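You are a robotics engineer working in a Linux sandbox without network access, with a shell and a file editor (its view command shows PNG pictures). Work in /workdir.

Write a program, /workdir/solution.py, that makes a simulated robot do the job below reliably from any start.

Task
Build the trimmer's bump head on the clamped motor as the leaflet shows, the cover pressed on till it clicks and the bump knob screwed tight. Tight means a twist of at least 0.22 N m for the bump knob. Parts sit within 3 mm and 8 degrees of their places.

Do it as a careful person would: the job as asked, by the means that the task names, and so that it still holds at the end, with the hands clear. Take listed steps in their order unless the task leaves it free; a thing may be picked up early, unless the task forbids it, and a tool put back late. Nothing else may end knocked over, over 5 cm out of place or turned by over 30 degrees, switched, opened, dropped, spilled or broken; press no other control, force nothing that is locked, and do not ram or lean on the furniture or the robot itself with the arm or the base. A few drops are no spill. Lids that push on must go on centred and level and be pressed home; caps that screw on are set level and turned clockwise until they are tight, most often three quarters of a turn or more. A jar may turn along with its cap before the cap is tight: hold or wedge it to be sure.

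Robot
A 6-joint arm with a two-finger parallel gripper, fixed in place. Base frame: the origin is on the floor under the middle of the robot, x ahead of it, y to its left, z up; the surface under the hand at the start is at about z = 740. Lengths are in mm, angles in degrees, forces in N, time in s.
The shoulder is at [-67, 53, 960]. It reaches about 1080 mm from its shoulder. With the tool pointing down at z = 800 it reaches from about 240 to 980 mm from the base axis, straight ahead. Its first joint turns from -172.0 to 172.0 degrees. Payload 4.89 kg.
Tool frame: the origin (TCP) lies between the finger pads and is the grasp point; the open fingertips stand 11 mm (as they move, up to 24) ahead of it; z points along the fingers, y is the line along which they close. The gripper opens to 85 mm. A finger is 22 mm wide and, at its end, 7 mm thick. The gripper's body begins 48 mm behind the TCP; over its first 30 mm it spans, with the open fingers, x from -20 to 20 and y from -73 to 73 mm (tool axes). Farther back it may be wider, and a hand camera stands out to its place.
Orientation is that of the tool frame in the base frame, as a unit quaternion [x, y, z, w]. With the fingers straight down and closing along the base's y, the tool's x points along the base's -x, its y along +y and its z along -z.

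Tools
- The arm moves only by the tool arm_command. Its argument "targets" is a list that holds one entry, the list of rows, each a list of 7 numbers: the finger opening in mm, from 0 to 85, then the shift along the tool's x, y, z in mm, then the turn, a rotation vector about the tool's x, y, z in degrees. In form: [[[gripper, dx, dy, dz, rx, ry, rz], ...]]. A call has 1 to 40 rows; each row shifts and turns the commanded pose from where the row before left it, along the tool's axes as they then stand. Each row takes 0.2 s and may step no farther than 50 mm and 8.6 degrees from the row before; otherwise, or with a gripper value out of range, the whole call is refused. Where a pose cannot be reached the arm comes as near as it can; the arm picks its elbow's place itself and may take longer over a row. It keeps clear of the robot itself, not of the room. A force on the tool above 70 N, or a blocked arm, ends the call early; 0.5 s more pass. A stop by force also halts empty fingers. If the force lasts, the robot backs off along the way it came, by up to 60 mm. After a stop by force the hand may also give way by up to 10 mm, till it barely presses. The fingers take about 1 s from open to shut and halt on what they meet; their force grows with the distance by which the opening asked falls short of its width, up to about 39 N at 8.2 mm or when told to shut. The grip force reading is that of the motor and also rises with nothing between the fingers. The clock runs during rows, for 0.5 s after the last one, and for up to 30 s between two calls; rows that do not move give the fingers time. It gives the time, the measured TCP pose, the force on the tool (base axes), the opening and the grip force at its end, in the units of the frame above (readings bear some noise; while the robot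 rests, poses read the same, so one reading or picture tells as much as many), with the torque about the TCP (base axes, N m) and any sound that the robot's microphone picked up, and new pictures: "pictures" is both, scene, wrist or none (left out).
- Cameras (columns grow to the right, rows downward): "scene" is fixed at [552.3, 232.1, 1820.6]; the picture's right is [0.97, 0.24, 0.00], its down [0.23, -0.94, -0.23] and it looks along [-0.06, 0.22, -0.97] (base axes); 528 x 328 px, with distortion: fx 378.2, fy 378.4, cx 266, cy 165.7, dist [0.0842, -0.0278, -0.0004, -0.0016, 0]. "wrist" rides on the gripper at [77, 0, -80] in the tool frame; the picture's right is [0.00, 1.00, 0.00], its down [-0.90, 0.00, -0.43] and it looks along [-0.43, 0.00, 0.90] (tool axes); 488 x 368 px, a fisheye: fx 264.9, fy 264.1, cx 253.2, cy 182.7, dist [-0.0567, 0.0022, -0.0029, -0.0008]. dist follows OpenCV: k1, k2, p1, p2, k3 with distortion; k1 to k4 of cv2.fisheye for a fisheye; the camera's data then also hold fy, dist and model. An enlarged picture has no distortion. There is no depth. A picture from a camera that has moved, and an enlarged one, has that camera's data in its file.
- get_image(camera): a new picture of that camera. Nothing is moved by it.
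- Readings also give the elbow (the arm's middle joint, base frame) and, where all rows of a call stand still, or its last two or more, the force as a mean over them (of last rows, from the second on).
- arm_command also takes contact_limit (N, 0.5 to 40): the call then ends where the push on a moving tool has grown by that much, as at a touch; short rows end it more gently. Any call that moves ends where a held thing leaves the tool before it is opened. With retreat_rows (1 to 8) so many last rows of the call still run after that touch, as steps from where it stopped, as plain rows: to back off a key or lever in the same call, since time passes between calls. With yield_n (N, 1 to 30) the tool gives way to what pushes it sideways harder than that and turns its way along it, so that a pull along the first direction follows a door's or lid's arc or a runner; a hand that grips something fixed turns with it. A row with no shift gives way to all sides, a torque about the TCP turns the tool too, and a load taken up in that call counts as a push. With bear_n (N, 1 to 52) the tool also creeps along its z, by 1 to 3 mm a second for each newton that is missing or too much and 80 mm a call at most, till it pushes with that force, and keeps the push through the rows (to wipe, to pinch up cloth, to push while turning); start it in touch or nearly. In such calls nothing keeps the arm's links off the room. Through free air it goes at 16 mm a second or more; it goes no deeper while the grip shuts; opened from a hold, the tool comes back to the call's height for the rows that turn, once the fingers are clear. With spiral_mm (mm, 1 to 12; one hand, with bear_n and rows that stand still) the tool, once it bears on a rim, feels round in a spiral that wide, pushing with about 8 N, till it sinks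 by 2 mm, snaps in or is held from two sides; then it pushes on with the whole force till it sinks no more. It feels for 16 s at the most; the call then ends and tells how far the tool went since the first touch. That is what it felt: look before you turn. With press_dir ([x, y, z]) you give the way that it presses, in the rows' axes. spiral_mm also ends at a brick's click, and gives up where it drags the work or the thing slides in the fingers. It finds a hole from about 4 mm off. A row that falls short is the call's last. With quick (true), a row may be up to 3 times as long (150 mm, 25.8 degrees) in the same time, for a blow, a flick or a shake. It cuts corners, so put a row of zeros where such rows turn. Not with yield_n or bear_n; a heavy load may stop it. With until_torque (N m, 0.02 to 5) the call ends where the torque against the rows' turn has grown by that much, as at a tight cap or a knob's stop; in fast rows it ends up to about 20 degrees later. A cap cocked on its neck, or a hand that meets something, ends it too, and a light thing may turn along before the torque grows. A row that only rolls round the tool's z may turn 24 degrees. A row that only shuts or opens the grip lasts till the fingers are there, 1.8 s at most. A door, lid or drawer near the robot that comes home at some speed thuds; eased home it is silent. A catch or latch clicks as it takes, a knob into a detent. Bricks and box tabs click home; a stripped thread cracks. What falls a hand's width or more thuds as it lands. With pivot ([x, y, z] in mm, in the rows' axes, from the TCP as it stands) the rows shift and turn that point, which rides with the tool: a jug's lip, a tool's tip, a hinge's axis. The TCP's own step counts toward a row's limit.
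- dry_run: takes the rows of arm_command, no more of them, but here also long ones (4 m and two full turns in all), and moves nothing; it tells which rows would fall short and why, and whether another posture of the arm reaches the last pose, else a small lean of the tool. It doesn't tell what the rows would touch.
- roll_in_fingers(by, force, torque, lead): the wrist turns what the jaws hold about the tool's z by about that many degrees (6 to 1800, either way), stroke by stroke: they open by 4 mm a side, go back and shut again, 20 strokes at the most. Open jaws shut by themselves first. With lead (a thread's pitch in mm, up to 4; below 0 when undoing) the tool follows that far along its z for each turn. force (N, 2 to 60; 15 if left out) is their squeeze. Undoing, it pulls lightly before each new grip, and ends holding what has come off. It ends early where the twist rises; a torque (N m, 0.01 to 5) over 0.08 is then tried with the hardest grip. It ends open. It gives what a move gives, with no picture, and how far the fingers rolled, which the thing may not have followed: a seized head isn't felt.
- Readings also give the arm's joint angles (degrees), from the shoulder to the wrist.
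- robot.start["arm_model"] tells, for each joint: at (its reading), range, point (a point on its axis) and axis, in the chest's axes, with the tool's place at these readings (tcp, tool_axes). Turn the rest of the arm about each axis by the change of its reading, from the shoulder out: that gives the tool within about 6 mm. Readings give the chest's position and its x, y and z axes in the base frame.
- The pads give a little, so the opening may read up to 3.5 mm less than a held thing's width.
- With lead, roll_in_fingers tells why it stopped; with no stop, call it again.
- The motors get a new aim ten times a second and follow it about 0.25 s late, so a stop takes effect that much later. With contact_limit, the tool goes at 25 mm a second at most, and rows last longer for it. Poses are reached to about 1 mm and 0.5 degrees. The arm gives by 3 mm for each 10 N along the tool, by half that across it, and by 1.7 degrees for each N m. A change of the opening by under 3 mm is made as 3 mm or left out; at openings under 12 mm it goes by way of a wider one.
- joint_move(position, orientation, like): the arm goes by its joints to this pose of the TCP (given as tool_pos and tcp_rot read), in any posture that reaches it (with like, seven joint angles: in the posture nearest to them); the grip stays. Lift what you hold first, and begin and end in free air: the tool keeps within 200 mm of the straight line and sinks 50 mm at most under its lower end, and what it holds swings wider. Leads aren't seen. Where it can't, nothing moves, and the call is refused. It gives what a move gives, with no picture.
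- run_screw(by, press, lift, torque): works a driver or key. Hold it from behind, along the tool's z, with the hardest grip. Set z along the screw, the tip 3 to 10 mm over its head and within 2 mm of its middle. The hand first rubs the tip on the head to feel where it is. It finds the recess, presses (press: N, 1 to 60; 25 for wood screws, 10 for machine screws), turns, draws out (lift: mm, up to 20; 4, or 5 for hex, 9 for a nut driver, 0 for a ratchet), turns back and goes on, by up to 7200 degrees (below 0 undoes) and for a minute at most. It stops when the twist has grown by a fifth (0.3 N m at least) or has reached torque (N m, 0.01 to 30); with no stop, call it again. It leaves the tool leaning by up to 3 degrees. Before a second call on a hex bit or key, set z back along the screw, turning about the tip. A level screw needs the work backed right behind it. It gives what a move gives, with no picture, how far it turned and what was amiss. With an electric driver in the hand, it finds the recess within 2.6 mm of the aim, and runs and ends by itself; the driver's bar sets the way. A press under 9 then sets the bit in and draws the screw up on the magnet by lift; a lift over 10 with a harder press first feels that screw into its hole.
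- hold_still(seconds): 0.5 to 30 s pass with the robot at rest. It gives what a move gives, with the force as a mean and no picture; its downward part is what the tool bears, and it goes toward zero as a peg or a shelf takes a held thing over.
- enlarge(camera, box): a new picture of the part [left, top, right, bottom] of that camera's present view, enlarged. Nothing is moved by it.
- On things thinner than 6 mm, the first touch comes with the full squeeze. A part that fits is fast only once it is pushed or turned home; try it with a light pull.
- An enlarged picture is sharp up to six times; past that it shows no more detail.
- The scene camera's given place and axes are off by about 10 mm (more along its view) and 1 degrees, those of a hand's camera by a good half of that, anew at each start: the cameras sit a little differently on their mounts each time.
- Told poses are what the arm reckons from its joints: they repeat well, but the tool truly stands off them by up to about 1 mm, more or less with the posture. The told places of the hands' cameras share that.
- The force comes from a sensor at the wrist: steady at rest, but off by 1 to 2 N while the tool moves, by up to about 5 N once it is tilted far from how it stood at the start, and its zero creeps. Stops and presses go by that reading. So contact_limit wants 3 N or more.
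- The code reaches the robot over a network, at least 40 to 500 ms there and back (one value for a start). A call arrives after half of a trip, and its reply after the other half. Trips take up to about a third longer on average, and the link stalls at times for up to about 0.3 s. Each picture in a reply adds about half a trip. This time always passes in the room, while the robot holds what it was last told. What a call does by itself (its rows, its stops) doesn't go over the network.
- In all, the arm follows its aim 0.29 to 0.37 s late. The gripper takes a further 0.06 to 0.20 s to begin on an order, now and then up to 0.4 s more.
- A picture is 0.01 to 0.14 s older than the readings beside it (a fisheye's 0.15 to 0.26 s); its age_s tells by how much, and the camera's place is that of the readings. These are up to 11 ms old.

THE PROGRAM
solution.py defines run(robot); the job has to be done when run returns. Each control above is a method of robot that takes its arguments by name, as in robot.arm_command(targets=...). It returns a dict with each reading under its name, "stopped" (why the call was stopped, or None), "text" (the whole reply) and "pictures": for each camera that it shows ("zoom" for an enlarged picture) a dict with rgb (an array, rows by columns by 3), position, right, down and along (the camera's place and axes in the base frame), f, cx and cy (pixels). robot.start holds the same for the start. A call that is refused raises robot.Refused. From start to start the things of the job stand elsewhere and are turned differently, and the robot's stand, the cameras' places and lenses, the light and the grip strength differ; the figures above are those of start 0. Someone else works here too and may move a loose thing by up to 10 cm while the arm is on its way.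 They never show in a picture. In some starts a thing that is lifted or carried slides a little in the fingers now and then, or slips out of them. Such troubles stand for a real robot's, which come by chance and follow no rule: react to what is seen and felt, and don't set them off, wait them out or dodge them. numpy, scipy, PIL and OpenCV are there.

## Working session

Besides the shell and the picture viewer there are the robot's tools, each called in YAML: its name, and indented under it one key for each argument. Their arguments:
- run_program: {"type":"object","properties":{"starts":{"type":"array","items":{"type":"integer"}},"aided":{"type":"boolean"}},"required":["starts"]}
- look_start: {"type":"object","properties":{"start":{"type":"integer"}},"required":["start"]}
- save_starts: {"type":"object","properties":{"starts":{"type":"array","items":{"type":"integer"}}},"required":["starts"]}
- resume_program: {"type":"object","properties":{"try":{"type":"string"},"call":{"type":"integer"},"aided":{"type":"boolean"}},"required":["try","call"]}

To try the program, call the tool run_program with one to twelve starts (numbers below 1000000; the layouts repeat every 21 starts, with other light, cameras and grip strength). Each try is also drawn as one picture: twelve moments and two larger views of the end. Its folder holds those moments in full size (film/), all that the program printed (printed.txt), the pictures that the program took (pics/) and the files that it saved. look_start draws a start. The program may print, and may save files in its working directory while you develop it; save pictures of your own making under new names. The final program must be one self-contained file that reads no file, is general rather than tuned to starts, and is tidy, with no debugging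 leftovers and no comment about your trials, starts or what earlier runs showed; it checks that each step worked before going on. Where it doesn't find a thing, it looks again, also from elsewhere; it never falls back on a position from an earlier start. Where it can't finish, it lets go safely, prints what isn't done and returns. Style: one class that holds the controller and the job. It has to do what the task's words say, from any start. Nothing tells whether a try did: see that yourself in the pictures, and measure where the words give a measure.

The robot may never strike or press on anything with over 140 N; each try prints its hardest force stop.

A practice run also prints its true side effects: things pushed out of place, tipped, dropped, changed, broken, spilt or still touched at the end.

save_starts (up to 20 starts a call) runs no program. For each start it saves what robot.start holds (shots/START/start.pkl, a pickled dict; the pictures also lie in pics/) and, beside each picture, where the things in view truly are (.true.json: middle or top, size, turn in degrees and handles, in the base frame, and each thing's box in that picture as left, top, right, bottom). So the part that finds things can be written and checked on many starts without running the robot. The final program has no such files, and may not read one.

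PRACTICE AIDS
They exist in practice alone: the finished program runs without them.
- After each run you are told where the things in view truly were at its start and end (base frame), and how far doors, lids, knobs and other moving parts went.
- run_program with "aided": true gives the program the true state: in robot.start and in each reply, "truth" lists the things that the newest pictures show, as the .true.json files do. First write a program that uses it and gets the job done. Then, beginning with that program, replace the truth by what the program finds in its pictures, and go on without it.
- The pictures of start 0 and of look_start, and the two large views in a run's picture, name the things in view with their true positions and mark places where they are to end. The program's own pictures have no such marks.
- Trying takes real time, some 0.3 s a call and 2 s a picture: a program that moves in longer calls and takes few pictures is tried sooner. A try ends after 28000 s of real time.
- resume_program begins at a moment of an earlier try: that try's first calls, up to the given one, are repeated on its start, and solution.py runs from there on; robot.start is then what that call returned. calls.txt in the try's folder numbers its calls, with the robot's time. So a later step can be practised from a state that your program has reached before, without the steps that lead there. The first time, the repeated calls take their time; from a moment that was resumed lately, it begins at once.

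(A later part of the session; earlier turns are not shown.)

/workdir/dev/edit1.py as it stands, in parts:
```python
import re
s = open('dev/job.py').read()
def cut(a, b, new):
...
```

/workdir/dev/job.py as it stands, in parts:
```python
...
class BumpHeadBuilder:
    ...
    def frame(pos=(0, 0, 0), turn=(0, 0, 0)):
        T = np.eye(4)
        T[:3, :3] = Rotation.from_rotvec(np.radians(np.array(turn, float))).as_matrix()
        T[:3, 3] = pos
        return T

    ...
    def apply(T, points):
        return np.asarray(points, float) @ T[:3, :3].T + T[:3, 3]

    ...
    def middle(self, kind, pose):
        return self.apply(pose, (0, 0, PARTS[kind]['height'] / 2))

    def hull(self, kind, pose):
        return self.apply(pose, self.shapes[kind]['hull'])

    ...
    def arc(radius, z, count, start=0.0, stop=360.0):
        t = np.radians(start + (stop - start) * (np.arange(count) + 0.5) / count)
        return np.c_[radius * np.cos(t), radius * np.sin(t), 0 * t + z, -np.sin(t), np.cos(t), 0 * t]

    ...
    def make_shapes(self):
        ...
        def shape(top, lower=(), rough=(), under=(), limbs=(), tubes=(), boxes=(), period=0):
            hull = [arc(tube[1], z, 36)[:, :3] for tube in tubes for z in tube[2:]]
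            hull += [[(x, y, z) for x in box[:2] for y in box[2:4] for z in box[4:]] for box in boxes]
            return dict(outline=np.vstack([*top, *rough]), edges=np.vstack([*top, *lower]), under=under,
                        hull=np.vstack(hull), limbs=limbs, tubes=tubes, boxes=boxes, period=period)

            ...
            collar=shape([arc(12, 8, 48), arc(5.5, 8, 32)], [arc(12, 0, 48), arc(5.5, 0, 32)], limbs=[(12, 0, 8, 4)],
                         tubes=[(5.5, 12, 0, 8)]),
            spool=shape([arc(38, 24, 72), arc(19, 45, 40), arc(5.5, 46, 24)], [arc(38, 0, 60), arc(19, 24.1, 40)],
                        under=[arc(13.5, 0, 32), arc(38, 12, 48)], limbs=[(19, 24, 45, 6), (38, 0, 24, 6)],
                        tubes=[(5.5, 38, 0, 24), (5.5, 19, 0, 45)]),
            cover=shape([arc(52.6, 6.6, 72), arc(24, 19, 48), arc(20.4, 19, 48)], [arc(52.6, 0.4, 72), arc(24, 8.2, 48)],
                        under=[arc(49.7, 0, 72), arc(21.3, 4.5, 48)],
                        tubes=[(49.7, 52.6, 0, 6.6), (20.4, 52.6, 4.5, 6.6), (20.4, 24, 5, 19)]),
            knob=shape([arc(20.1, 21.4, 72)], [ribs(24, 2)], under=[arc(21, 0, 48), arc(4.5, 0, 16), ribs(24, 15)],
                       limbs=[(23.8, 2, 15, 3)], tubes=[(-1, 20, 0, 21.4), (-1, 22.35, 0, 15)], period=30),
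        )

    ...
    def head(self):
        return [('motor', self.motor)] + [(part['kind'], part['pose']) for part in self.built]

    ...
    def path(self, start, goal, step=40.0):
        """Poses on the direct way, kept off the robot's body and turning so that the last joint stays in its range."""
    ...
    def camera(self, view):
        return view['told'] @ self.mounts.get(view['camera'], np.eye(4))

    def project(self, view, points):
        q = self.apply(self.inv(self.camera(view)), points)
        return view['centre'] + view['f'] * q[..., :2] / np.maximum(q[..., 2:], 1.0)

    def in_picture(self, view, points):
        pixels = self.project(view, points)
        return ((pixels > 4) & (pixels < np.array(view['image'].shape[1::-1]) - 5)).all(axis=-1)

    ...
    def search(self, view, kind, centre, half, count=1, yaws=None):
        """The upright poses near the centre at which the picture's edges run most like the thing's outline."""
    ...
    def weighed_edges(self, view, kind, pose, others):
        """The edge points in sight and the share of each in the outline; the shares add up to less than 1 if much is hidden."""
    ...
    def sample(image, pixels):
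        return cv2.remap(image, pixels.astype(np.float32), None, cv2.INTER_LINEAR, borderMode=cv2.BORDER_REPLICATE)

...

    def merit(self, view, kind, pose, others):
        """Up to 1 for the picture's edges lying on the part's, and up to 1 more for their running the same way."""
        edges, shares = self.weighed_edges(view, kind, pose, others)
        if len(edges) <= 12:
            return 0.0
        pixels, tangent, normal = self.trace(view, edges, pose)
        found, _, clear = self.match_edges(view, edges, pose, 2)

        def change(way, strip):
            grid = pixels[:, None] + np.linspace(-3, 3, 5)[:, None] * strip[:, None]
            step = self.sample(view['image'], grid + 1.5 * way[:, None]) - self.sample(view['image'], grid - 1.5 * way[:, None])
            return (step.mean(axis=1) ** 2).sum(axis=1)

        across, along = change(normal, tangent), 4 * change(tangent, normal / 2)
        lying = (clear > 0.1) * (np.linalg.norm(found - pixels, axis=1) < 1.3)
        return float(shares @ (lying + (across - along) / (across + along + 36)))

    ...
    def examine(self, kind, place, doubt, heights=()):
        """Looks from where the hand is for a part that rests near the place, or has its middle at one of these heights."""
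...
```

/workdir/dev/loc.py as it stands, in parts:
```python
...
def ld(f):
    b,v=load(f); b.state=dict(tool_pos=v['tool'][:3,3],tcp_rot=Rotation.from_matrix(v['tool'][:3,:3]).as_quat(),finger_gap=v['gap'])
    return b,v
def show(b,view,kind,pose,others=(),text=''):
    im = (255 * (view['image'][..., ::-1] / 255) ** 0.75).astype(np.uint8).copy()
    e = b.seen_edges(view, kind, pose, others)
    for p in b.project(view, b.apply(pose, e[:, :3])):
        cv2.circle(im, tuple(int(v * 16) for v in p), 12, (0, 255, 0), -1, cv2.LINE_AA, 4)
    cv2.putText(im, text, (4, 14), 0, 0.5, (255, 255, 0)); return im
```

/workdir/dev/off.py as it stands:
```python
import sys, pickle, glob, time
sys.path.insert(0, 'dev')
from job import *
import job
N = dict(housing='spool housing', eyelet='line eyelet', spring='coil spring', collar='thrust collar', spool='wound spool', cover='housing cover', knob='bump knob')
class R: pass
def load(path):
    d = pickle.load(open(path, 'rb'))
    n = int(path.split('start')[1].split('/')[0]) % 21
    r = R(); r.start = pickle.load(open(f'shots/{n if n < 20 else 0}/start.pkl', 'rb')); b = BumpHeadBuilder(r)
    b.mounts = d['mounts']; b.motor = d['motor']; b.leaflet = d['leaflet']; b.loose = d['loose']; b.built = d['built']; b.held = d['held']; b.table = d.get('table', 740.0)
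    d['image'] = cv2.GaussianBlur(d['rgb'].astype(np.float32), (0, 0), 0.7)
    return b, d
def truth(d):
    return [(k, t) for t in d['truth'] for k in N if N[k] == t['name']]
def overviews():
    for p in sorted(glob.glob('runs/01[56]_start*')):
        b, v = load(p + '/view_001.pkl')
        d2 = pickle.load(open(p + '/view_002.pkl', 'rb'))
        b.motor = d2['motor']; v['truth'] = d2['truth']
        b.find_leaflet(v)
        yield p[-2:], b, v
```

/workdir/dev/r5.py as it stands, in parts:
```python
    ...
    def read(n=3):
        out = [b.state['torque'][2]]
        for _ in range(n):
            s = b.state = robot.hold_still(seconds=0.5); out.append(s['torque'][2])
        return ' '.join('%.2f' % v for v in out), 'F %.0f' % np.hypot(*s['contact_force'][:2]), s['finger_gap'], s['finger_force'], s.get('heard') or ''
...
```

View /workdir/v/k.png

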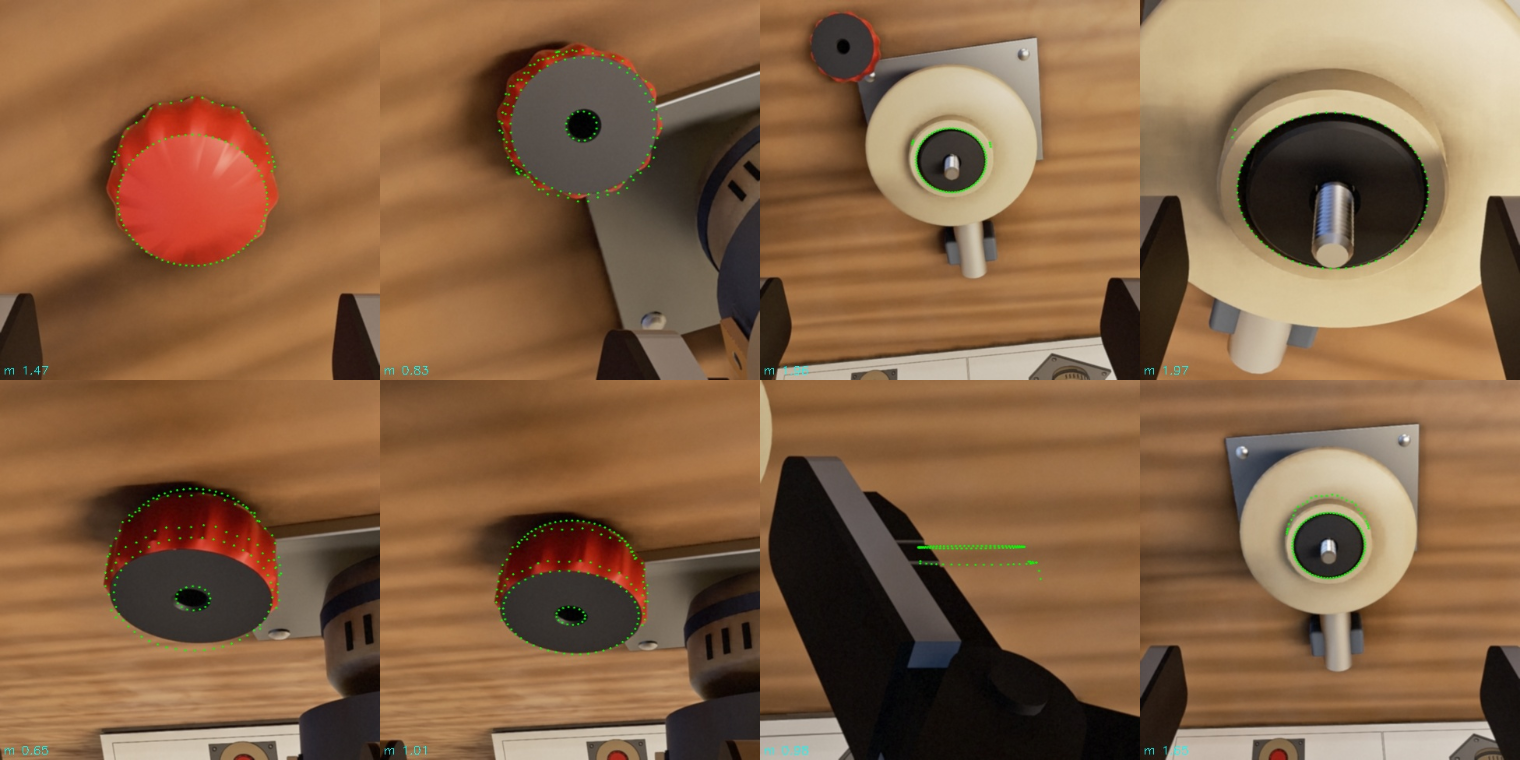

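```bash
cd /workdir; cat > dev/t42.py <<'E'
from t16 import *
from multiprocessing import Pool
def redness(b,v,pose):
    px=b.project(v,b.hull('knob',pose)*0.94+0.06*b.middle('knob',pose))
    c=np.log(b.sample(v['image'],px[None])[0]+8)
    return np.percentile(c[:,0]-c[:,1],80)
def one(vf):
    b,v=ld(vf)
    ts=[t for t in v['truth'] or [] if t['name']==N['knob']]
    if not ts: return None
    t=ts[0]; c=np.array(t['centre'])
    if not b.in_picture(v,c): return None
    best=None
    tilt=t['tilt'] or 0
    if tilt<5:
        P=b.frame(c-(0,0,12.5))
    else: return None
    im=np.log(v['image']+8); d=im[...,0]-im[...,1]
    px=b.project(v,c); yy,xx=np.mgrid[:d.shape[0],:d.shape[1]]
    rad=v['f']*36/np.linalg.norm(b.camera(v)[:3,3]-c)
    out=d[np.hypot(xx-px[0],yy-px[1])>rad]
    return vf[5:],redness(b,v,P),np.median(out) if len(out) else 0,np.percentile(out,95) if len(out) else 0
if __name__=='__main__':
    fs=[]
    for f in sorted(glob.glob('runs/0[23]*_start*/fit_*_knob_*.jpg')):
        if 'examine' in f: continue
        fs.append(f.split('fit_')[0]+'view_%s.pkl'%f.split('fit_')[1][:3])
    with Pool(2) as P: R=[r for r in P.map(one,fs) if r]
    A=np.array([r[1:] for r in R]); print(len(R)); print('knob',np.percentile(A[:,0],[0,5,10,25,50,100]).round(2).tolist(),'ground med',np.percentile(A[:,1],[0,50,95,100]).round(2).tolist(),'ground 95',np.percentile(A[:,2],[0,50,95,100]).round(2).tolist())
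    for r in sorted(R,key=lambda r:r[1])[:25]: print(r[0],'%.2f %.2f %.2f'%r[1:])
E
export OMP_NUM_THREADS=1 OPENBLAS_NUM_THREADS=1; time python3 dev/t42.py; grep -h "LANDED knob" runs/*/log.txt | wc -l; grep "LANDED knob" runs/*/log.txt | cut -c1-140
```

```text
223
knob [1.36, 1.51, 1.57, 1.64, 1.72, 1.95] ground med [0.08, 0.44, 0.56, 0.59] ground 95 [0.3, 0.54, 0.73, 0.77]
020_start74/view_070.pkl 1.36 0.12 0.47
030_start102/view_240.pkl 1.38 0.23 0.57
030_start102/view_236.pkl 1.44 0.36 0.45
029_start91/view_060.pkl 1.47 0.39 0.52
029_start88/view_070.pkl 1.47 0.15 0.48
020_start81/view_065.pkl 1.47 0.21 0.52
029_start85/view_062.pkl 1.48 0.19 0.52
020_start82/view_095.pkl 1.48 0.15 0.49
030_start103/view_294.pkl 1.50 0.40 0.54
020_start75/view_256.pkl 1.50 0.17 0.48
029_start92/view_070.pkl 1.50 0.19 0.55
030_start102/view_234.pkl 1.51 0.38 0.47
029_start87/view_064.pkl 1.51 0.19 0.51
020_start74/view_066.pkl 1.51 0.39 0.42
020_start74/view_069.pkl 1.52 0.08 0.31
030_start100/view_295.pkl 1.53 0.26 0.60
020_start74/view_068.pkl 1.54 0.10 0.41
029_start88/view_068.pkl 1.55 0.32 0.51
030_start101/view_084.pkl 1.55 0.44 0.50
038_start140/view_070.pkl 1.56 0.19 0.50
029_start88/view_069.pkl 1.56 0.33 0.48
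020_start80/view_073.pkl 1.56 0.33 0.48
038_start134/view_087.pkl 1.57 0.46 0.51
030_start102/view_239.pkl 1.58 0.20 0.39
030_start103/view_285.pkl 1.58 0.40 0.44
13
runs/019_start63/log.txt: 872.1 #585    LANDED knob v230 r 210 z 14 tilt 0 [ 176. -113.] | z 987.9 gap 85.3
runs/019_start64/log.txt:1655.1 #759    LANDED knob v381 r 101 z 12 tilt 180 [ 64. -78.] | z 989.7 gap 85.2
runs/019_start66/log.txt:1064.8 #697    LANDED knob v129 r 382 z -726 tilt 0 [  10. -382.] | z 987.8 gap 85.2
runs/019_start71/log.txt:1068.7 #556    LANDED knob v138 r 33 z 102 tilt 91 [33.  3.] | z 988.1 gap 85.1
runs/019_start72/log.txt: 677.2 #483    LANDED knob v82 r 2528 z -716 tilt 90 [ -492. -2480.] | z 987.6 gap 85.1
runs/030_start100/log.txt:1483.2 #827    LANDED knob v280 r 247 z 13 tilt 0 [245.  38.] | z 988.9 gap 84.6
runs/030_start101/log.txt: 805.6 #513    LANDED knob v77 r 220 z 13 tilt 0 [207.  75.] | z 988.9 gap 84.8
runs/030_start102/log.txt: 977.5 #533    LANDED knob v231 r 196 z 14 tilt 0 [118. 156.] | z 987.2 gap 85.1
runs/030_start103/log.txt:1050.9 #674    LANDED knob v287 r 75 z 18 tilt 13 [ 72. -21.] | z 988.0 gap 85.3
runs/038_start134/log.txt: 803.4 #389      LANDED knob v89 r 93 z 14 tilt 165 [ 68. -63.] | z 990.0 gap 85.3
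runs/038_start135/log.txt: 645.5 #439      LANDED knob v116 r 302 z 13 tilt 0 [302. -22.] | z 988.6 gap 85.2
runs/038_start137/log.txt: 980.2 #583      LANDED knob v120 r 115 z 13 tilt 0 [115.   2.] | z 987.8 gap 85.2
runs/038_start141/log.txt: 783.1 #449      LANDED knob v110 r 703 z 17 tilt 90 [458. 533.] | z 987.5 gap 84.6
real	0m3.060s
user	0m3.583s
sys	0m1.159s
```

```bash
cd /workdir; python3 - <<'E'
s=open('dev/job.py').read()
s=s.replace('''        edges, shares = self.weighed_edges(view, kind, pose, others)
        if len(edges) <= 12:
            return 0.0
''','''        edges, shares = self.weighed_edges(view, kind, pose, others)
        if len(edges) <= 12 or kind == 'knob' and not self.red(view, self.hull(kind, pose)):
            return 0.0
''')
s=s.replace('''    def merit(self, view, kind, pose, others):
''','''    def red(self, view, hull):
        """Whether a fair part of the hull is red; that tells the knob from the cover's hub, which is as round and as wide."""
        colour = self.sample(view['image'], self.project(view, 0.94 * hull + 0.06 * hull.mean(axis=0))[None])[0] + 8
        return np.mean(colour[:, 0] > 2.7 * colour[:, 1]) > 0.15

    def merit(self, view, kind, pose, others):
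''')
open('dev/job.py','w').write(s)
E
grep -n "knob" runs/019_start64/log.txt | sed -n 3,14p | cut -c1-200; grep -n "knob" runs/019_start71/log.txt | sed -n 3,14p | cut -c1-200; ls runs/019_start64/view_38*.pkl runs/019_start71/view_13[89].pkl runs/019_start71/view_14*.pkl | tr '\n' ' '
cat > dev/t43.py <<'E'
from t16 import *
from multiprocessing import Pool
C=[('038_start134',n) for n in (91,108,109,110,112,121)]+[('019_start64',n) for n in range(382,392)]+[('019_start71',n) for n in range(139,146)]
def one(a):
    (r,n),var=a
    f='runs/%s/view_%03d.pkl'%(r,n)
    if not os.path.exists(f): return None
    try: b,v=ld(f)
    except Exception as e: return None
    b.__class__=Fake; b.v=v
    ts=[t for t in v['truth'] or [] if t['name']==N['knob']]
    if not ts or not b.in_picture(v,np.array(ts[0]['centre'])): return None
    t=ts[0]; c=np.array(t['centre']); S=b.shapes['knob']
    r0,keep=var
    S['under']=[b.arc(r0,0,48),b.arc(4.5,0,16)]+[S['under'][2]]*keep
    b.loose=[]; got=[]
    b.note=lambda kind,m,P,need: got.append((m,P))
    if c[2]<780: b.examine('knob',(c[0]+3,c[1]-2,b.table),20)
    else: b.examine('knob',c+(3,-2,0),20,c[2]+np.arange(-8,9,8))
    m,P=got[0]
    if P is None: return r,n,0,99,0,t['tilt'],None
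    return r,n,m,np.linalg.norm(b.middle('knob',P)-c),np.degrees(np.arccos(P[2,2])),t['tilt'],show(b,v,'knob',P,b.head(),'%.2f'%m)
import os
if __name__=='__main__':
    for var in eval(sys.argv[1]):
        with Pool(2) as P: R=[r for r in P.map(one,[(c,var) for c in C]) if r]
        print(var,' | '.join('%s %.2f e%.1f t%.0f/%s'%r[1:6] for r in R),flush=True)
    ims=[cv2.resize(r[6],(300,300)) for r in R if r[6] is not None]
    ims+=[0*ims[0]]*(-len(ims)%5)
    cv2.imwrite('v/k.png',np.vstack([np.hstack(ims[i:i+5]) for i in range(0,len(ims),5)]))
E
export OMP_NUM_THREADS=1 OPENBLAS_NUM_THREADS=1; tail -5 dev/loc.py; time python3 dev/t43.py "[(21,1)]"
```

```text
533:1595.0 #724      grip knob twist 0 lean -7 room 84.8 proper False | z 830.5 gap 58.0
534:1598.1 #726        sight knob v378 m 1.25 moved [0.2, 0.4, 0.0] tilt 0 true-est [-1.3, -0.3, 0.7] tilt 0 yaw -41.0 | z 791.1 gap 58.0
537:1628.2 #743        sight knob v379 m 1.23 moved [-0.8, 0.4, 0.0] tilt 0 true-est [-0.8, -0.5, 0.7] tilt 0 yaw -41.0 | z 828.8 gap 57.6
538:1631.2 #745        sight knob v380 m 1.25 moved [0.1, -0.2, 0.0] tilt 0 true-est [-0.9, -0.4, 0.7] tilt 0 yaw -41.0 | z 790.6 gap 57.6
540:1651.6 #756    DROP knob d 11 | z 896.9 gap 70.7
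541:1655.1 #759    LANDED knob v381 r 101 z 12 tilt 180 [ 64. -78.] | z 989.7 gap 85.2
544:1659.6 #763        note examine knob v383 m 1.42 tilt 79 [673.0, 486.0, 764.0] true-est [-62.9, -37.6, -11.8] tilt 180 yaw -18.0 | z 941.1 gap 85.2
545:1659.6 #763    scan knob -> None | z 941.1 gap 85.2
546:1659.6 #763      grip knob twist -82 lean 21 room 16.9 proper False | z 941.1 gap 85.2
547:1671.3 #767        sight knob v384 m 0.67 moved [9.7, 13.4, 0.2] tilt 83 true-est [-72.6, -51.0, -12.0] tilt 180 yaw -18.0 | z 832.1 gap 59.2
552:1677.7 #771        note examine knob v386 m 1.45 tilt 79 [683.0, 495.0, 764.0] true-est [-72.7, -47.4, -11.7] tilt 180 yaw -18.0 | z 940.3 gap 85.2
553:1677.7 #771    scan knob -> None | z 940.3 gap 85.2
241:1065.0 #553    DROP knob d 16 | z 897.8 gap 71.3
242:1068.7 #556    LANDED knob v138 r 33 z 102 tilt 91 [33.  3.] | z 988.1 gap 85.1
243:1073.5 #560        note examine knob v140 m 1.26 tilt 99 [739.0, 437.0, 762.0] true-est [-24.2, 19.7, 79.6] tilt 91 yaw -116.0 | z 940.9 gap 85.1
244:1073.5 #560    scan knob -> None | z 940.9 gap 85.1
245:1073.5 #560      grip knob twist 103 lean -39 room 9.7 proper False | z 940.9 gap 85.1
246:1086.7 #564        sight knob v141 m 0.41 moved [-12.9, -14.4, 0.6] tilt 99 true-est [-11.3, 34.2, 79.0] tilt 91 yaw -116.0 | z 832.6 gap 59.2
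249:1094.6 #568        note examine knob v143 m 1.00 tilt 63 [757.0, 444.0, 766.0] true-est [-42.0, 13.5, 76.3] tilt 91 yaw -116.0 | z 940.6 gap 85.1
250:1094.6 #569        note examine knob v144 m 1.62 tilt 90 [930.0, 204.0, 762.0] true-est [-215.5, 253.0, 79.6] tilt 91 yaw -116.0 | z 940.6 gap 85.1
251:1094.6 #569    scan knob -> None | z 940.6 gap 85.1
252:1094.6 #569      grip knob twist 67 lean -40 room 8.7 proper False | z 940.6 gap 85.1
253:1109.8 #573        sight knob v145 m 0.29 moved [3.9, 12.5, -0.0] tilt 91 true-est [-219.4, 240.5, 79.6] tilt 91 yaw -116.0 | z 831.6 gap 59.2
256:1116.4 #577        note examine knob v147 m 0.98 tilt 82 [740.0, 413.0, 764.0] true-est [-25.2, 43.7, 77.7] tilt 91 yaw -116.0 | z 941.6 gap 85.1
runs/019_start64/view_380.pkl runs/019_start64/view_381.pkl runs/019_start64/view_382.pkl runs/019_start64/view_383.pkl runs/019_start64/view_384.pkl runs/019_start64/view_385.pkl runs/019_start64/view_386.pkl runs/019_start64/view_387.pkl runs/019_start64/view_388.pkl runs/019_start64/view_389.pkl runs/019_start71/view_138.pkl runs/019_start71/view_139.pkl runs/019_start71/view_140.pkl runs/019_start71/view_141.pkl runs/019_start71/view_142.pkl runs/019_start71/view_143.pkl runs/019_start71/view_144.pkl runs/019_start71/view_145.pkl runs/019_start71/view_146.pkl runs/019_start71/view_147.pkl runs/019_start71/view_148.pkl runs/019_start71/view_149.pkl     im = (255 * (view['image'][..., ::-1] / 255) ** 0.75).astype(np.uint8).copy()
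    e = b.seen_edges(view, kind, pose, others)
    for p in b.project(view, b.apply(pose, e[:, :3])):
        cv2.circle(im, tuple(int(v * 16) for v in p), 12, (0, 255, 0), -1, cv2.LINE_AA, 4)
    cv2.putText(im, text, (4, 14), 0, 0.5, (255, 255, 0)); return im
(21, 1) 91 1.11 e2.8 t160/165 | 108 1.16 e2.6 t160/165 | 109 0.98 e1.5 t163/165 | 110 1.05 e1.7 t163/165 | 112 1.13 e2.9 t160/165 | 121 1.15 e2.8 t160/165 | 382 1.31 e1.0 t175/180 | 385 1.36 e5.0 t9/180 | 388 1.35 e4.9 t10/180 | 139 0.56 e9.5 t141/91 | 142 0.66 e4.0 t41/91
real	1m28.171s
user	2m43.471s
sys	0m1.886s
```

```bash
cd /workdir; python3 - <<'E'
s=open('dev/job.py').read()
a=s.index("    def red(self, view, hull):"); b=s.index("    def merit(self, view, kind, pose, others):")
s=s[:a]+'''    def red(self, view, pose):
        """Whether a knob's top, or else its outline, shows red; its underside and the cover's hub are as round, but dark."""
        facing = self.apply(self.inv(pose), self.camera(view)[:3, 3])[2] > 60
        points = self.apply(pose, (self.arc(12, 24, 36) if facing else self.arc(21.5, 12, 36))[:, :3])
        colour = self.sample(view['image'], self.project(view, points)[None])[0] + 8
        return np.mean(colour[:, 0] > 2.7 * colour[:, 1]) > 0.15

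'''+s[b:]
s=s.replace("not self.red(view, self.hull(kind, pose))","not self.red(view, pose)")
open('dev/job.py','w').write(s)
E
export OMP_NUM_THREADS=1 OPENBLAS_NUM_THREADS=1; time python3 dev/t43.py "[(21,1),(21,0),(21.7,0),(22.3,0)]"
```

```text
(21, 1) 91 1.11 e2.8 t160/165 | 108 1.16 e2.6 t160/165 | 109 0.98 e1.5 t163/165 | 110 1.05 e1.7 t163/165 | 112 1.13 e2.9 t160/165 | 121 1.15 e2.8 t160/165 | 382 1.31 e1.0 t175/180 | 385 1.33 e0.9 t176/180 | 388 1.29 e2.6 t179/180 | 139 0.56 e9.5 t141/91 | 142 0.66 e4.0 t41/91
(21, 0) 91 1.03 e2.3 t159/165 | 108 1.01 e4.4 t154/165 | 109 1.09 e2.3 t162/165 | 110 1.11 e2.7 t162/165 | 112 1.03 e2.3 t159/165 | 121 1.06 e2.4 t159/165 | 382 1.20 e1.7 t174/180 | 385 1.25 e1.6 t172/180 | 388 1.28 e1.7 t172/180 | 139 1.03 e12.4 t90/91 | 142 0.98 e12.5 t90/91
(21.7, 0) 91 1.49 e2.4 t163/165 | 108 1.45 e2.5 t163/165 | 109 1.32 e1.9 t163/165 | 110 1.38 e1.9 t163/165 | 112 1.45 e2.6 t163/165 | 121 1.43 e2.2 t163/165 | 382 1.39 e1.3 t173/180 | 385 1.42 e1.4 t173/180 | 388 1.44 e1.4 t173/180 | 139 1.07 e1.0 t89/91 | 142 1.12 e2.0 t89/91
(22.3, 0) 91 1.22 e3.4 t165/165 | 108 1.22 e3.5 t166/165 | 109 1.28 e2.7 t165/165 | 110 1.28 e2.7 t165/165 | 112 1.21 e3.4 t166/165 | 121 1.22 e3.1 t167/165 | 382 1.47 e4.3 t177/180 | 385 1.48 e4.1 t177/180 | 388 1.50 e4.2 t177/180 | 139 1.07 e1.1 t89/91 | 142 1.10 e1.5 t89/91
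real	5m6.296s
user	9m29.425s
sys	0m7.281s
```

View /workdir/v/k.png

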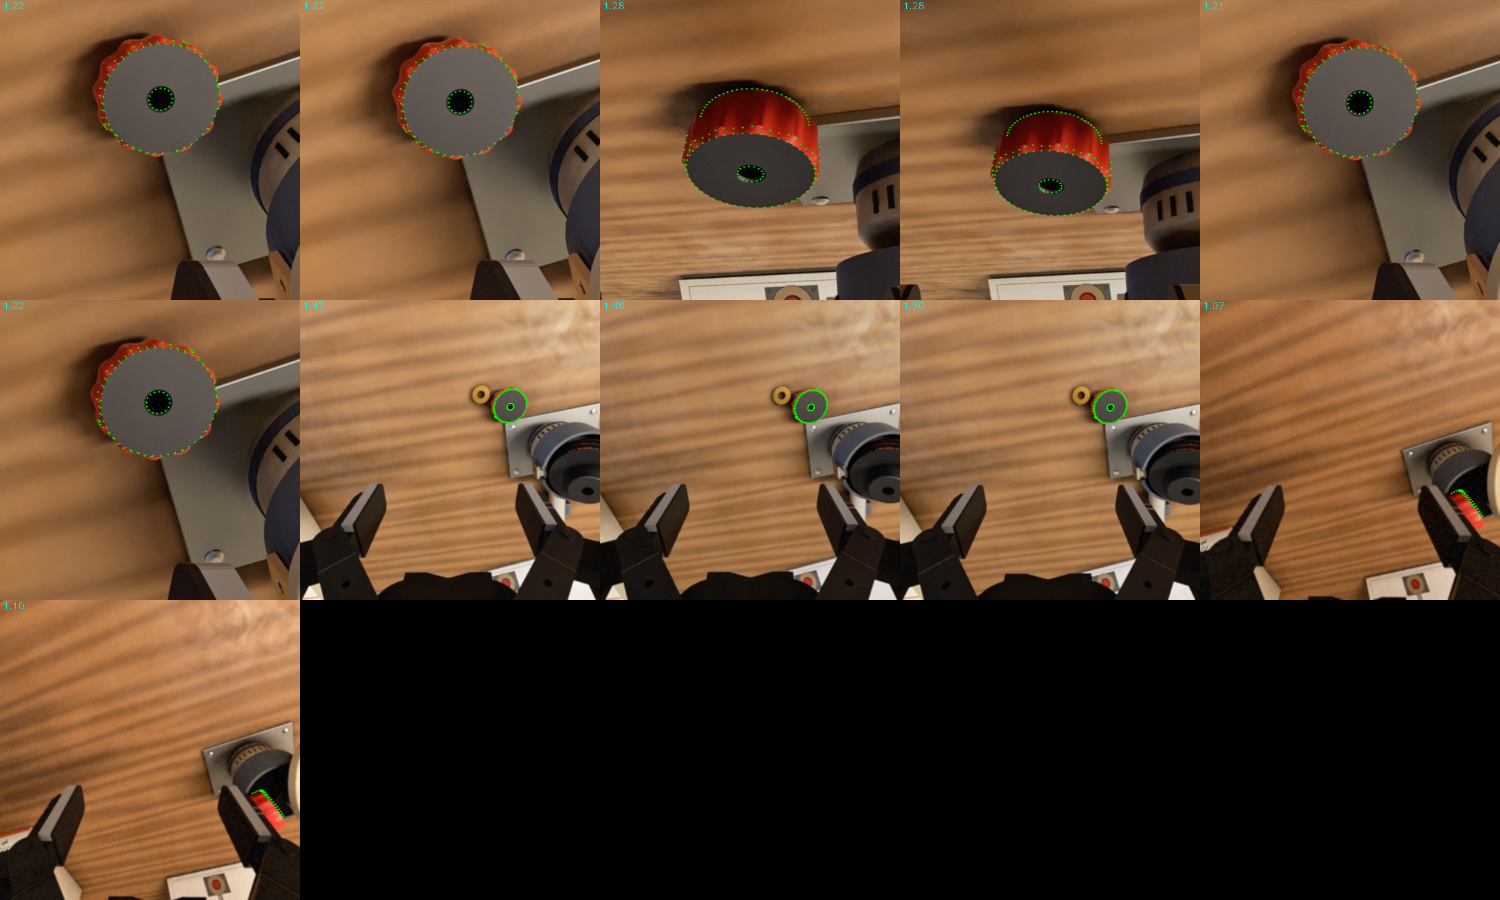

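```bash
cd /workdir; sed -i 's/under=\[arc(21, 0, 48), arc(4.5, 0, 16), ribs(24, 15)\]/under=[arc(21.7, 0, 48), arc(4.5, 0, 16)]/' dev/job.py; grep -n "arc(21.7" dev/job.py; python3 - <<'E'
s=open('dev/t42.py').read()
a=s.index("def redness"); b=s.index("def one")
s=s[:a]+'''def redness(b,view,pose):
    facing = b.apply(b.inv(pose), b.camera(view)[:3, 3])[2] > 60
    points = b.apply(pose, (b.arc(12, 24, 36) if facing else b.arc(21.5, 12, 36))[:, :3])
    colour = b.sample(view['image'], b.project(view, points)[None])[0] + 8
    assert facing
    return np.mean(colour[:, 0] > 2.7 * colour[:, 1])
'''+s[b:]
open('dev/t42.py','w').write(s)
E
export OMP_NUM_THREADS=1 OPENBLAS_NUM_THREADS=1; python3 dev/t42.py | head -16
```

```text
213:            knob=shape([arc(20.1, 21.4, 72)], [ribs(24, 2)], under=[arc(21.7, 0, 48), arc(4.5, 0, 16)],
223
knob [0.81, 0.86, 0.92, 1.0, 1.0, 1.0] ground med [0.08, 0.44, 0.56, 0.59] ground 95 [0.3, 0.54, 0.73, 0.77]
030_start101/view_080.pkl 0.81 0.44 0.53
020_start74/view_068.pkl 0.83 0.10 0.41
020_start81/view_065.pkl 0.83 0.21 0.52
029_start88/view_070.pkl 0.83 0.15 0.48
030_start101/view_084.pkl 0.83 0.44 0.50
020_start74/view_070.pkl 0.86 0.12 0.47
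020_start76/view_076.pkl 0.86 0.45 0.52
029_start87/view_060.pkl 0.86 0.44 0.49
030_start102/view_229.pkl 0.86 0.33 0.44
030_start102/view_236.pkl 0.86 0.36 0.45
038_start137/view_123.pkl 0.86 0.45 0.56
038_start137/view_127.pkl 0.86 0.21 0.54
020_start74/view_069.pkl 0.89 0.08 0.31
020_start82/view_068.pkl 0.89 0.42 0.48
```

```bash
cd /workdir; python3 - <<'E'
import re,glob,numpy as np,collections
stray=dict(cover=1.25,housing=1.25,spool=1.25,knob=1.0,eyelet=1.3,collar=1.25,spring=0.9)
for f in sorted(glob.glob('runs/03[02-9]_start*/log.txt')):
    L=open(f).read().split('\n')
    for i,l in enumerate(L):
        m=re.search(r'note (\w+) (\w+) v(\d+) m ([\d.]+) tilt (\d+) \[(.*?)\] true-est \[(.*?)\]',l)
        if m and m[2]!='knob' and float(m[4])>(stray[m[2]] if m[1]=='examine' else 1.05):
            e=np.linalg.norm(eval('['+m[7]+']'))
            if e>12:
                nxt=next((x for x in L[i+1:i+6] if '->' in x),'')
                print(f[5:-8],m[1],m[2],'v'+m[3],m[4],'tilt',m[5],m[6],'err %.0f'%e,re.sub(r'.*#\d+\s+','',nxt).split('->')[0])
E
```

```text
030_start100 take_stock eyelet v211 1.10 tilt 0 673.0, 11.0, 748.0 err 307 scan eyelet 
030_start100 take_stock eyelet v243 1.16 tilt 0 614.0, 330.0, 748.0 err 134 scan spring 
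030_start102 take_stock eyelet v222 1.07 tilt 0 583.0, 510.0, 747.0 err 12 scan cover 
030_start103 examine collar v75 1.52 tilt 90 518.0, 723.0, 751.0 err 1627 scan collar 
030_start103 examine collar v82 1.40 tilt 90 749.0, 454.0, 751.0 err 1812 scan collar 
030_start103 examine collar v89 1.41 tilt 90 450.0, 734.0, 751.0 err 1570 scan collar 
030_start103 examine collar v96 1.41 tilt 90 751.0, 453.0, 751.0 err 1814 scan collar 
030_start103 examine collar v103 1.42 tilt 90 450.0, 727.0, 751.0 err 1569 scan collar 
030_start103 examine collar v109 1.52 tilt 90 518.0, 727.0, 751.0 err 1628 scan collar 
030_start103 examine collar v116 1.37 tilt 90 751.0, 454.0, 751.0 err 1814 scan collar 
030_start103 examine collar v117 1.34 tilt 90 761.0, 529.0, 751.0 err 1825 scan collar 
030_start103 examine collar v124 1.42 tilt 90 450.0, 731.0, 751.0 err 1570 scan collar 
030_start103 examine collar v154 1.42 tilt 90 584.0, 436.0, 753.0 err 1663 look_round_head collar 
030_start103 examine collar v161 1.41 tilt 90 452.0, 730.0, 751.0 err 1572 scan collar 
030_start103 examine collar v162 1.43 tilt 90 752.0, 454.0, 751.0 err 1815 scan collar 
030_start103 examine collar v192 1.41 tilt 90 583.0, 436.0, 753.0 err 1662 look_round_head collar 
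030_start103 examine collar v199 1.38 tilt 90 749.0, 454.0, 751.0 err 1812 scan collar 
030_start103 examine collar v200 1.44 tilt 90 449.0, 732.0, 751.0 err 1569 scan collar 
030_start103 examine collar v229 1.40 tilt 90 583.0, 437.0, 753.0 err 1662 look_round_head collar 
030_start94 examine collar v89 1.26 tilt 89 484.0, 564.0, 753.0 err 75 look_round_head collar 
030_start94 examine collar v97 1.42 tilt 90 481.0, 801.0, 751.0 err 277 scan collar 
030_start94 examine collar v105 1.43 tilt 90 482.0, 796.0, 751.0 err 272 scan collar 
030_start96 examine spool v56 1.48 tilt 102 416.0, 632.0, 811.0 err 39 look_on_head spool 
030_start96 examine spool v61 1.49 tilt 102 416.0, 632.0, 810.0 err 39 look_on_head spool 
030_start96 examine spool v66 1.49 tilt 103 417.0, 632.0, 810.0 err 39 look_on_head spool 
030_start98 take_stock eyelet v72 1.08 tilt 0 792.0, 468.0, 747.0 err 179 scan eyelet 
030_start98 take_stock eyelet v332 1.10 tilt 0 912.0, 107.0, 747.0 err 331 scan spool 
030_start99 take_stock eyelet v256 1.19 tilt 0 200.0, 930.0, 747.0 err 623 
032_start116 take_stock eyelet v176 1.24 tilt 0 1119.0, 899.0, 748.0 err 530 survey 
032_start126 take_stock eyelet v191 1.11 tilt 0 500.0, 112.0, 747.0 err 394 scan eyelet 
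032_start126 take_stock eyelet v213 1.17 tilt 0 137.0, 476.0, 747.0 err 511 scan eyelet 
032_start126 take_stock eyelet v220 1.07 tilt 0 537.0, 63.0, 747.0 err 428 
032_start127 take_stock eyelet v144 1.11 tilt 0 579.0, 101.0, 748.0 err 427 scan eyelet 
032_start127 take_stock eyelet v151 1.06 tilt 0 296.0, 373.0, 748.0 err 363 scan eyelet 
032_start127 take_stock eyelet v178 1.08 tilt 0 693.0, -46.0, 748.0 err 568 scan eyelet 
032_start127 take_stock eyelet v199 1.07 tilt 0 171.0, 508.0, 748.0 err 437 scan eyelet 
032_start127 take_stock eyelet v213 1.10 tilt 0 164.0, 961.0, 748.0 err 596 scan eyelet 
035_start129 examine collar v70 1.38 tilt 90 663.0, 650.0, 752.0 err 225 scan collar 
035_start129 examine collar v84 1.37 tilt 90 663.0, 651.0, 752.0 err 227 scan collar 
036_start129 examine cover v32 1.27 tilt 137 386.0, 605.0, 771.0 err 143 set_down 
036_start136 examine cover v29 1.44 tilt 159 285.0, 600.0, 755.0 err 92 pick 
036_start136 examine cover v36 1.28 tilt 32 282.0, 592.0, 774.0 err 88 pick 
038_start138 examine collar v122 1.32 tilt 90 812.0, 529.0, 751.0 err 376 scan collar 
038_start138 examine collar v138 1.43 tilt 90 642.0, 629.0, 751.0 err 192 scan collar 
038_start138 examine collar v199 1.38 tilt 90 642.0, 629.0, 751.0 err 192 scan collar 
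038_start138 examine collar v230 1.34 tilt 90 393.0, 577.0, 753.0 err 80 look_round_head collar 
```

```bash
cd /workdir; python3 -m pyflakes dev/job.py 2>&1 | head; awk 'length>135' dev/job.py | wc -l; python3 - <<'E'
import ast,re
src=open('dev/job.py').read(); t=ast.parse(src)
names=[n.name for c in t.body if isinstance(c,ast.ClassDef) for n in c.body if isinstance(n,ast.FunctionDef)]
print('unused methods',[n for n in names if len(re.findall(r'\b'+n+r'\b',src))<2])
G=[x.id for n in t.body if isinstance(n,ast.Assign) for tg in n.targets for x in ast.walk(tg) if isinstance(x,ast.Name)]
print('unused globals',[g for g in G if len(re.findall(r'\b'+g+r'\b',src))<2])
E
cat dev/job.py dev/dbg3.py > solution.py; cat dev/summ.py
```

```text
python3.13: No module named pyflakes
2
unused methods ['__init__']
unused globals []
import sys,re,glob
for p in sorted(glob.glob('runs/%s_start*'%sys.argv[1])):
    L=open(p+'/log.txt').read().split('\n')
    out=[]; n=0; lows=[]
    for l in L:
        if "touch']" in l: n+=1
        m=re.search(r'lowered (\w+) (\w+) \[(\S+) (\S+) (\S+)',l)
        if m: out.append('%s%s:%d'%(m[1][:3],'' if m[2]=='True' else '!FAIL',n)); n=0
        if 'set_down ->' in l: out.append('SD'); n=0
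        if 'left the tool' in l: out.append('SLIP')
        m=re.search(r'(sight|measure_held|inspect) (\w+) v(\d+) m (\S+)',l)
        if m and float(m[4])<1.05: lows.append('%s/%s/v%s/%s'%(m[1][:4],m[2][:3],m[3],m[4]))
        m=re.search(r'tight (\w+ \d+ \[.*?\])',l)
        if m: out.append('T:'+m[1])
        if 'strokes' in l: out.append('r'+re.search(r'strokes: (\d+)',l)[1])
    print(p.split('start')[1],*out); print('      low',*lows)
```

run_program:
  starts: [132,143,144]
  aided: true

```text
start 132: the program ran to its end; ended at 686 s after 353 calls; force stops 0; side effects: none; picture: runs/039_start132/film.png
truly, at the start (base frame, mm): spool housing middle [560.0, -421.0, 758.0], turned -22.0 degrees; line eyelet middle [745.0, -533.0, 748.0], turned -46.0 degrees; line eyelet middle [653.0, -509.0, 748.0], turned 88.0 degrees; coil spring middle [294.0, -574.0, 751.0], turned -28.0 degrees; thrust collar middle [493.0, -636.0, 744.0], turned -56.0 degrees; wound spool middle [444.0, -342.0, 763.0], turned 15.0 degrees; housing cover middle [582.0, -223.0, 749.0], turned 136.0 degrees; bump knob middle [383.0, -633.0, 753.0], turned 150.0 degrees
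truly, at the end (base frame, mm): housing cover middle [442.0, -513.0, 830.0], turned 108.0 degrees; bump knob middle [442.0, -513.0, 853.0], turned 141.0 degrees; leaflet middle [609.0, -786.0, 873.0], turned -137.0 degrees
Trouble with the eyelet: the part slipped out of the fingers.
Trouble with the spool: the part slipped out of the fingers.
built 8 calls 353

start 143: the program ran to its end; ended at 695 s after 345 calls; force stops 0; side effects: none; picture: runs/039_start143/film.png
truly, at the start (base frame, mm): spool housing middle [477.0, 403.0, 758.0], turned 142.0 degrees; line eyelet middle [738.0, 480.0, 748.0], turned -120.0 degrees; line eyelet middle [523.0, 669.0, 748.0], turned -122.0 degrees; coil spring middle [569.0, 703.0, 751.0], turned -53.0 degrees; thrust collar middle [380.0, 548.0, 744.0], turned -4.0 degrees; wound spool middle [674.0, 408.0, 763.0], turned -174.0 degrees; housing cover middle [337.0, 794.0, 749.0], turned -153.0 degrees; bump knob middle [817.0, 363.0, 753.0], turned 130.0 degrees
truly, at the end (base frame, mm): housing cover middle [548.0, 548.0, 830.0], turned 178.0 degrees; bump knob middle [548.0, 548.0, 853.0], turned 131.0 degrees; leaflet middle [839.0, 694.0, 873.0], turned -38.0 degrees
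built 8 calls 345

start 144: the program ran to its end; ended at 644 s after 339 calls; force stops 0; side effects: none; picture: runs/039_start144/film.png
truly, at the start (base frame, mm): spool housing middle [477.0, 407.0, 758.0], turned 112.0 degrees; line eyelet middle [616.0, 556.0, 748.0], turned -79.0 degrees; line eyelet middle [555.0, 500.0, 748.0], turned -17.0 degrees; coil spring middle [567.0, 342.0, 751.0], turned -92.0 degrees; thrust collar middle [622.0, 642.0, 744.0], turned -65.0 degrees; wound spool middle [832.0, 361.0, 763.0], turned 29.0 degrees; housing cover middle [479.0, 699.0, 749.0], turned 87.0 degrees; bump knob middle [785.0, 484.0, 753.0], turned 136.0 degrees
truly, at the end (base frame, mm): housing cover middle [655.0, 442.0, 830.0], turned 63.0 degrees; bump knob middle [654.0, 442.0, 853.0], turned -158.0 degrees; leaflet middle [927.0, 597.0, 873.0], turned -39.0 degrees
built 8 calls 339
```

```bash
cd /workdir; python3 dev/summ.py 039 | cut -c1-330; grep -h "motor q" runs/039_start*/log.txt | cut -c1-150; awk 'length>133 {print FILENAME": "FNR": "length}' dev/job.py; cp dev/job.py dev/job_v8.py; cp dev/job.py solution.py; python3 -c "import ast;ast.parse(open('solution.py').read())"; grep -n "open(\|pickle\|truth\|print(" solution.py
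```

```text
132 hou:1 eye:0 SLIP eye:1 spr:1 col:1 SLIP spo:0 cov:1 kno:1 r6 r6 r6 T:True 7 [0.01, 0.04, 0.39, 0.24, 0.52, 0.63, 0.01]
      low
143 hou:1 eye:1 eye:0 spr:1 col:1 spo:1 cov:1 kno:1 r6 r6 r6 T:True 9 [0.01, 0.01, 0.01, 0.0, -0.08, 0.18, 0.75, 1.04, 0.0]
      low
144 hou:1 eye:0 eye:0 spr:1 col:0 spo:0 cov:1 kno:1 r6 r6 r6 T:True 12 [0.02, 0.01, -0.01, 0.0, 0.0, 0.0, -0.08, 0.39, 0.16, 0.46, 0.58, 0.0]
      low sigh/kno/v57/0.94
  51.4 #50  motor q 0.82 19 mount [0.5 9.9 5.0 | -0.3 0.5 0.4] at [442.7 -512.7 739.0 | -0.0 -0.0 -135.3] | z 875.9 gap 85.2
  58.1 #50  motor q 0.87 19 mount [-1.1 6.8 -0.2 | 0.4 0.2 0.4] at [548.1 547.2 740.2 | 0.0 0.0 -45.2] | z 877.2 gap 85.2
  53.0 #50  motor q 0.80 19 mount [-1.3 7.4 -1.2 | 0.2 -0.2 -0.1] at [653.0 442.6 739.4 | 0.0 0.0 -44.8] | z 875.3 gap 85.2
dev/job.py: 189: 134
dev/job.py: 203: 136
dev/job.py: 812: 134
dev/job.py: 823: 134
dev/job.py: 930: 135
dev/job.py: 932: 136
1260:                print(f'Trouble with the {kind}: {trouble}.')
1278:            print(f'Stopped: {trouble}. Not done:', ', '.join(kind for kind, _ in STEPS[len(self.built):]))
```

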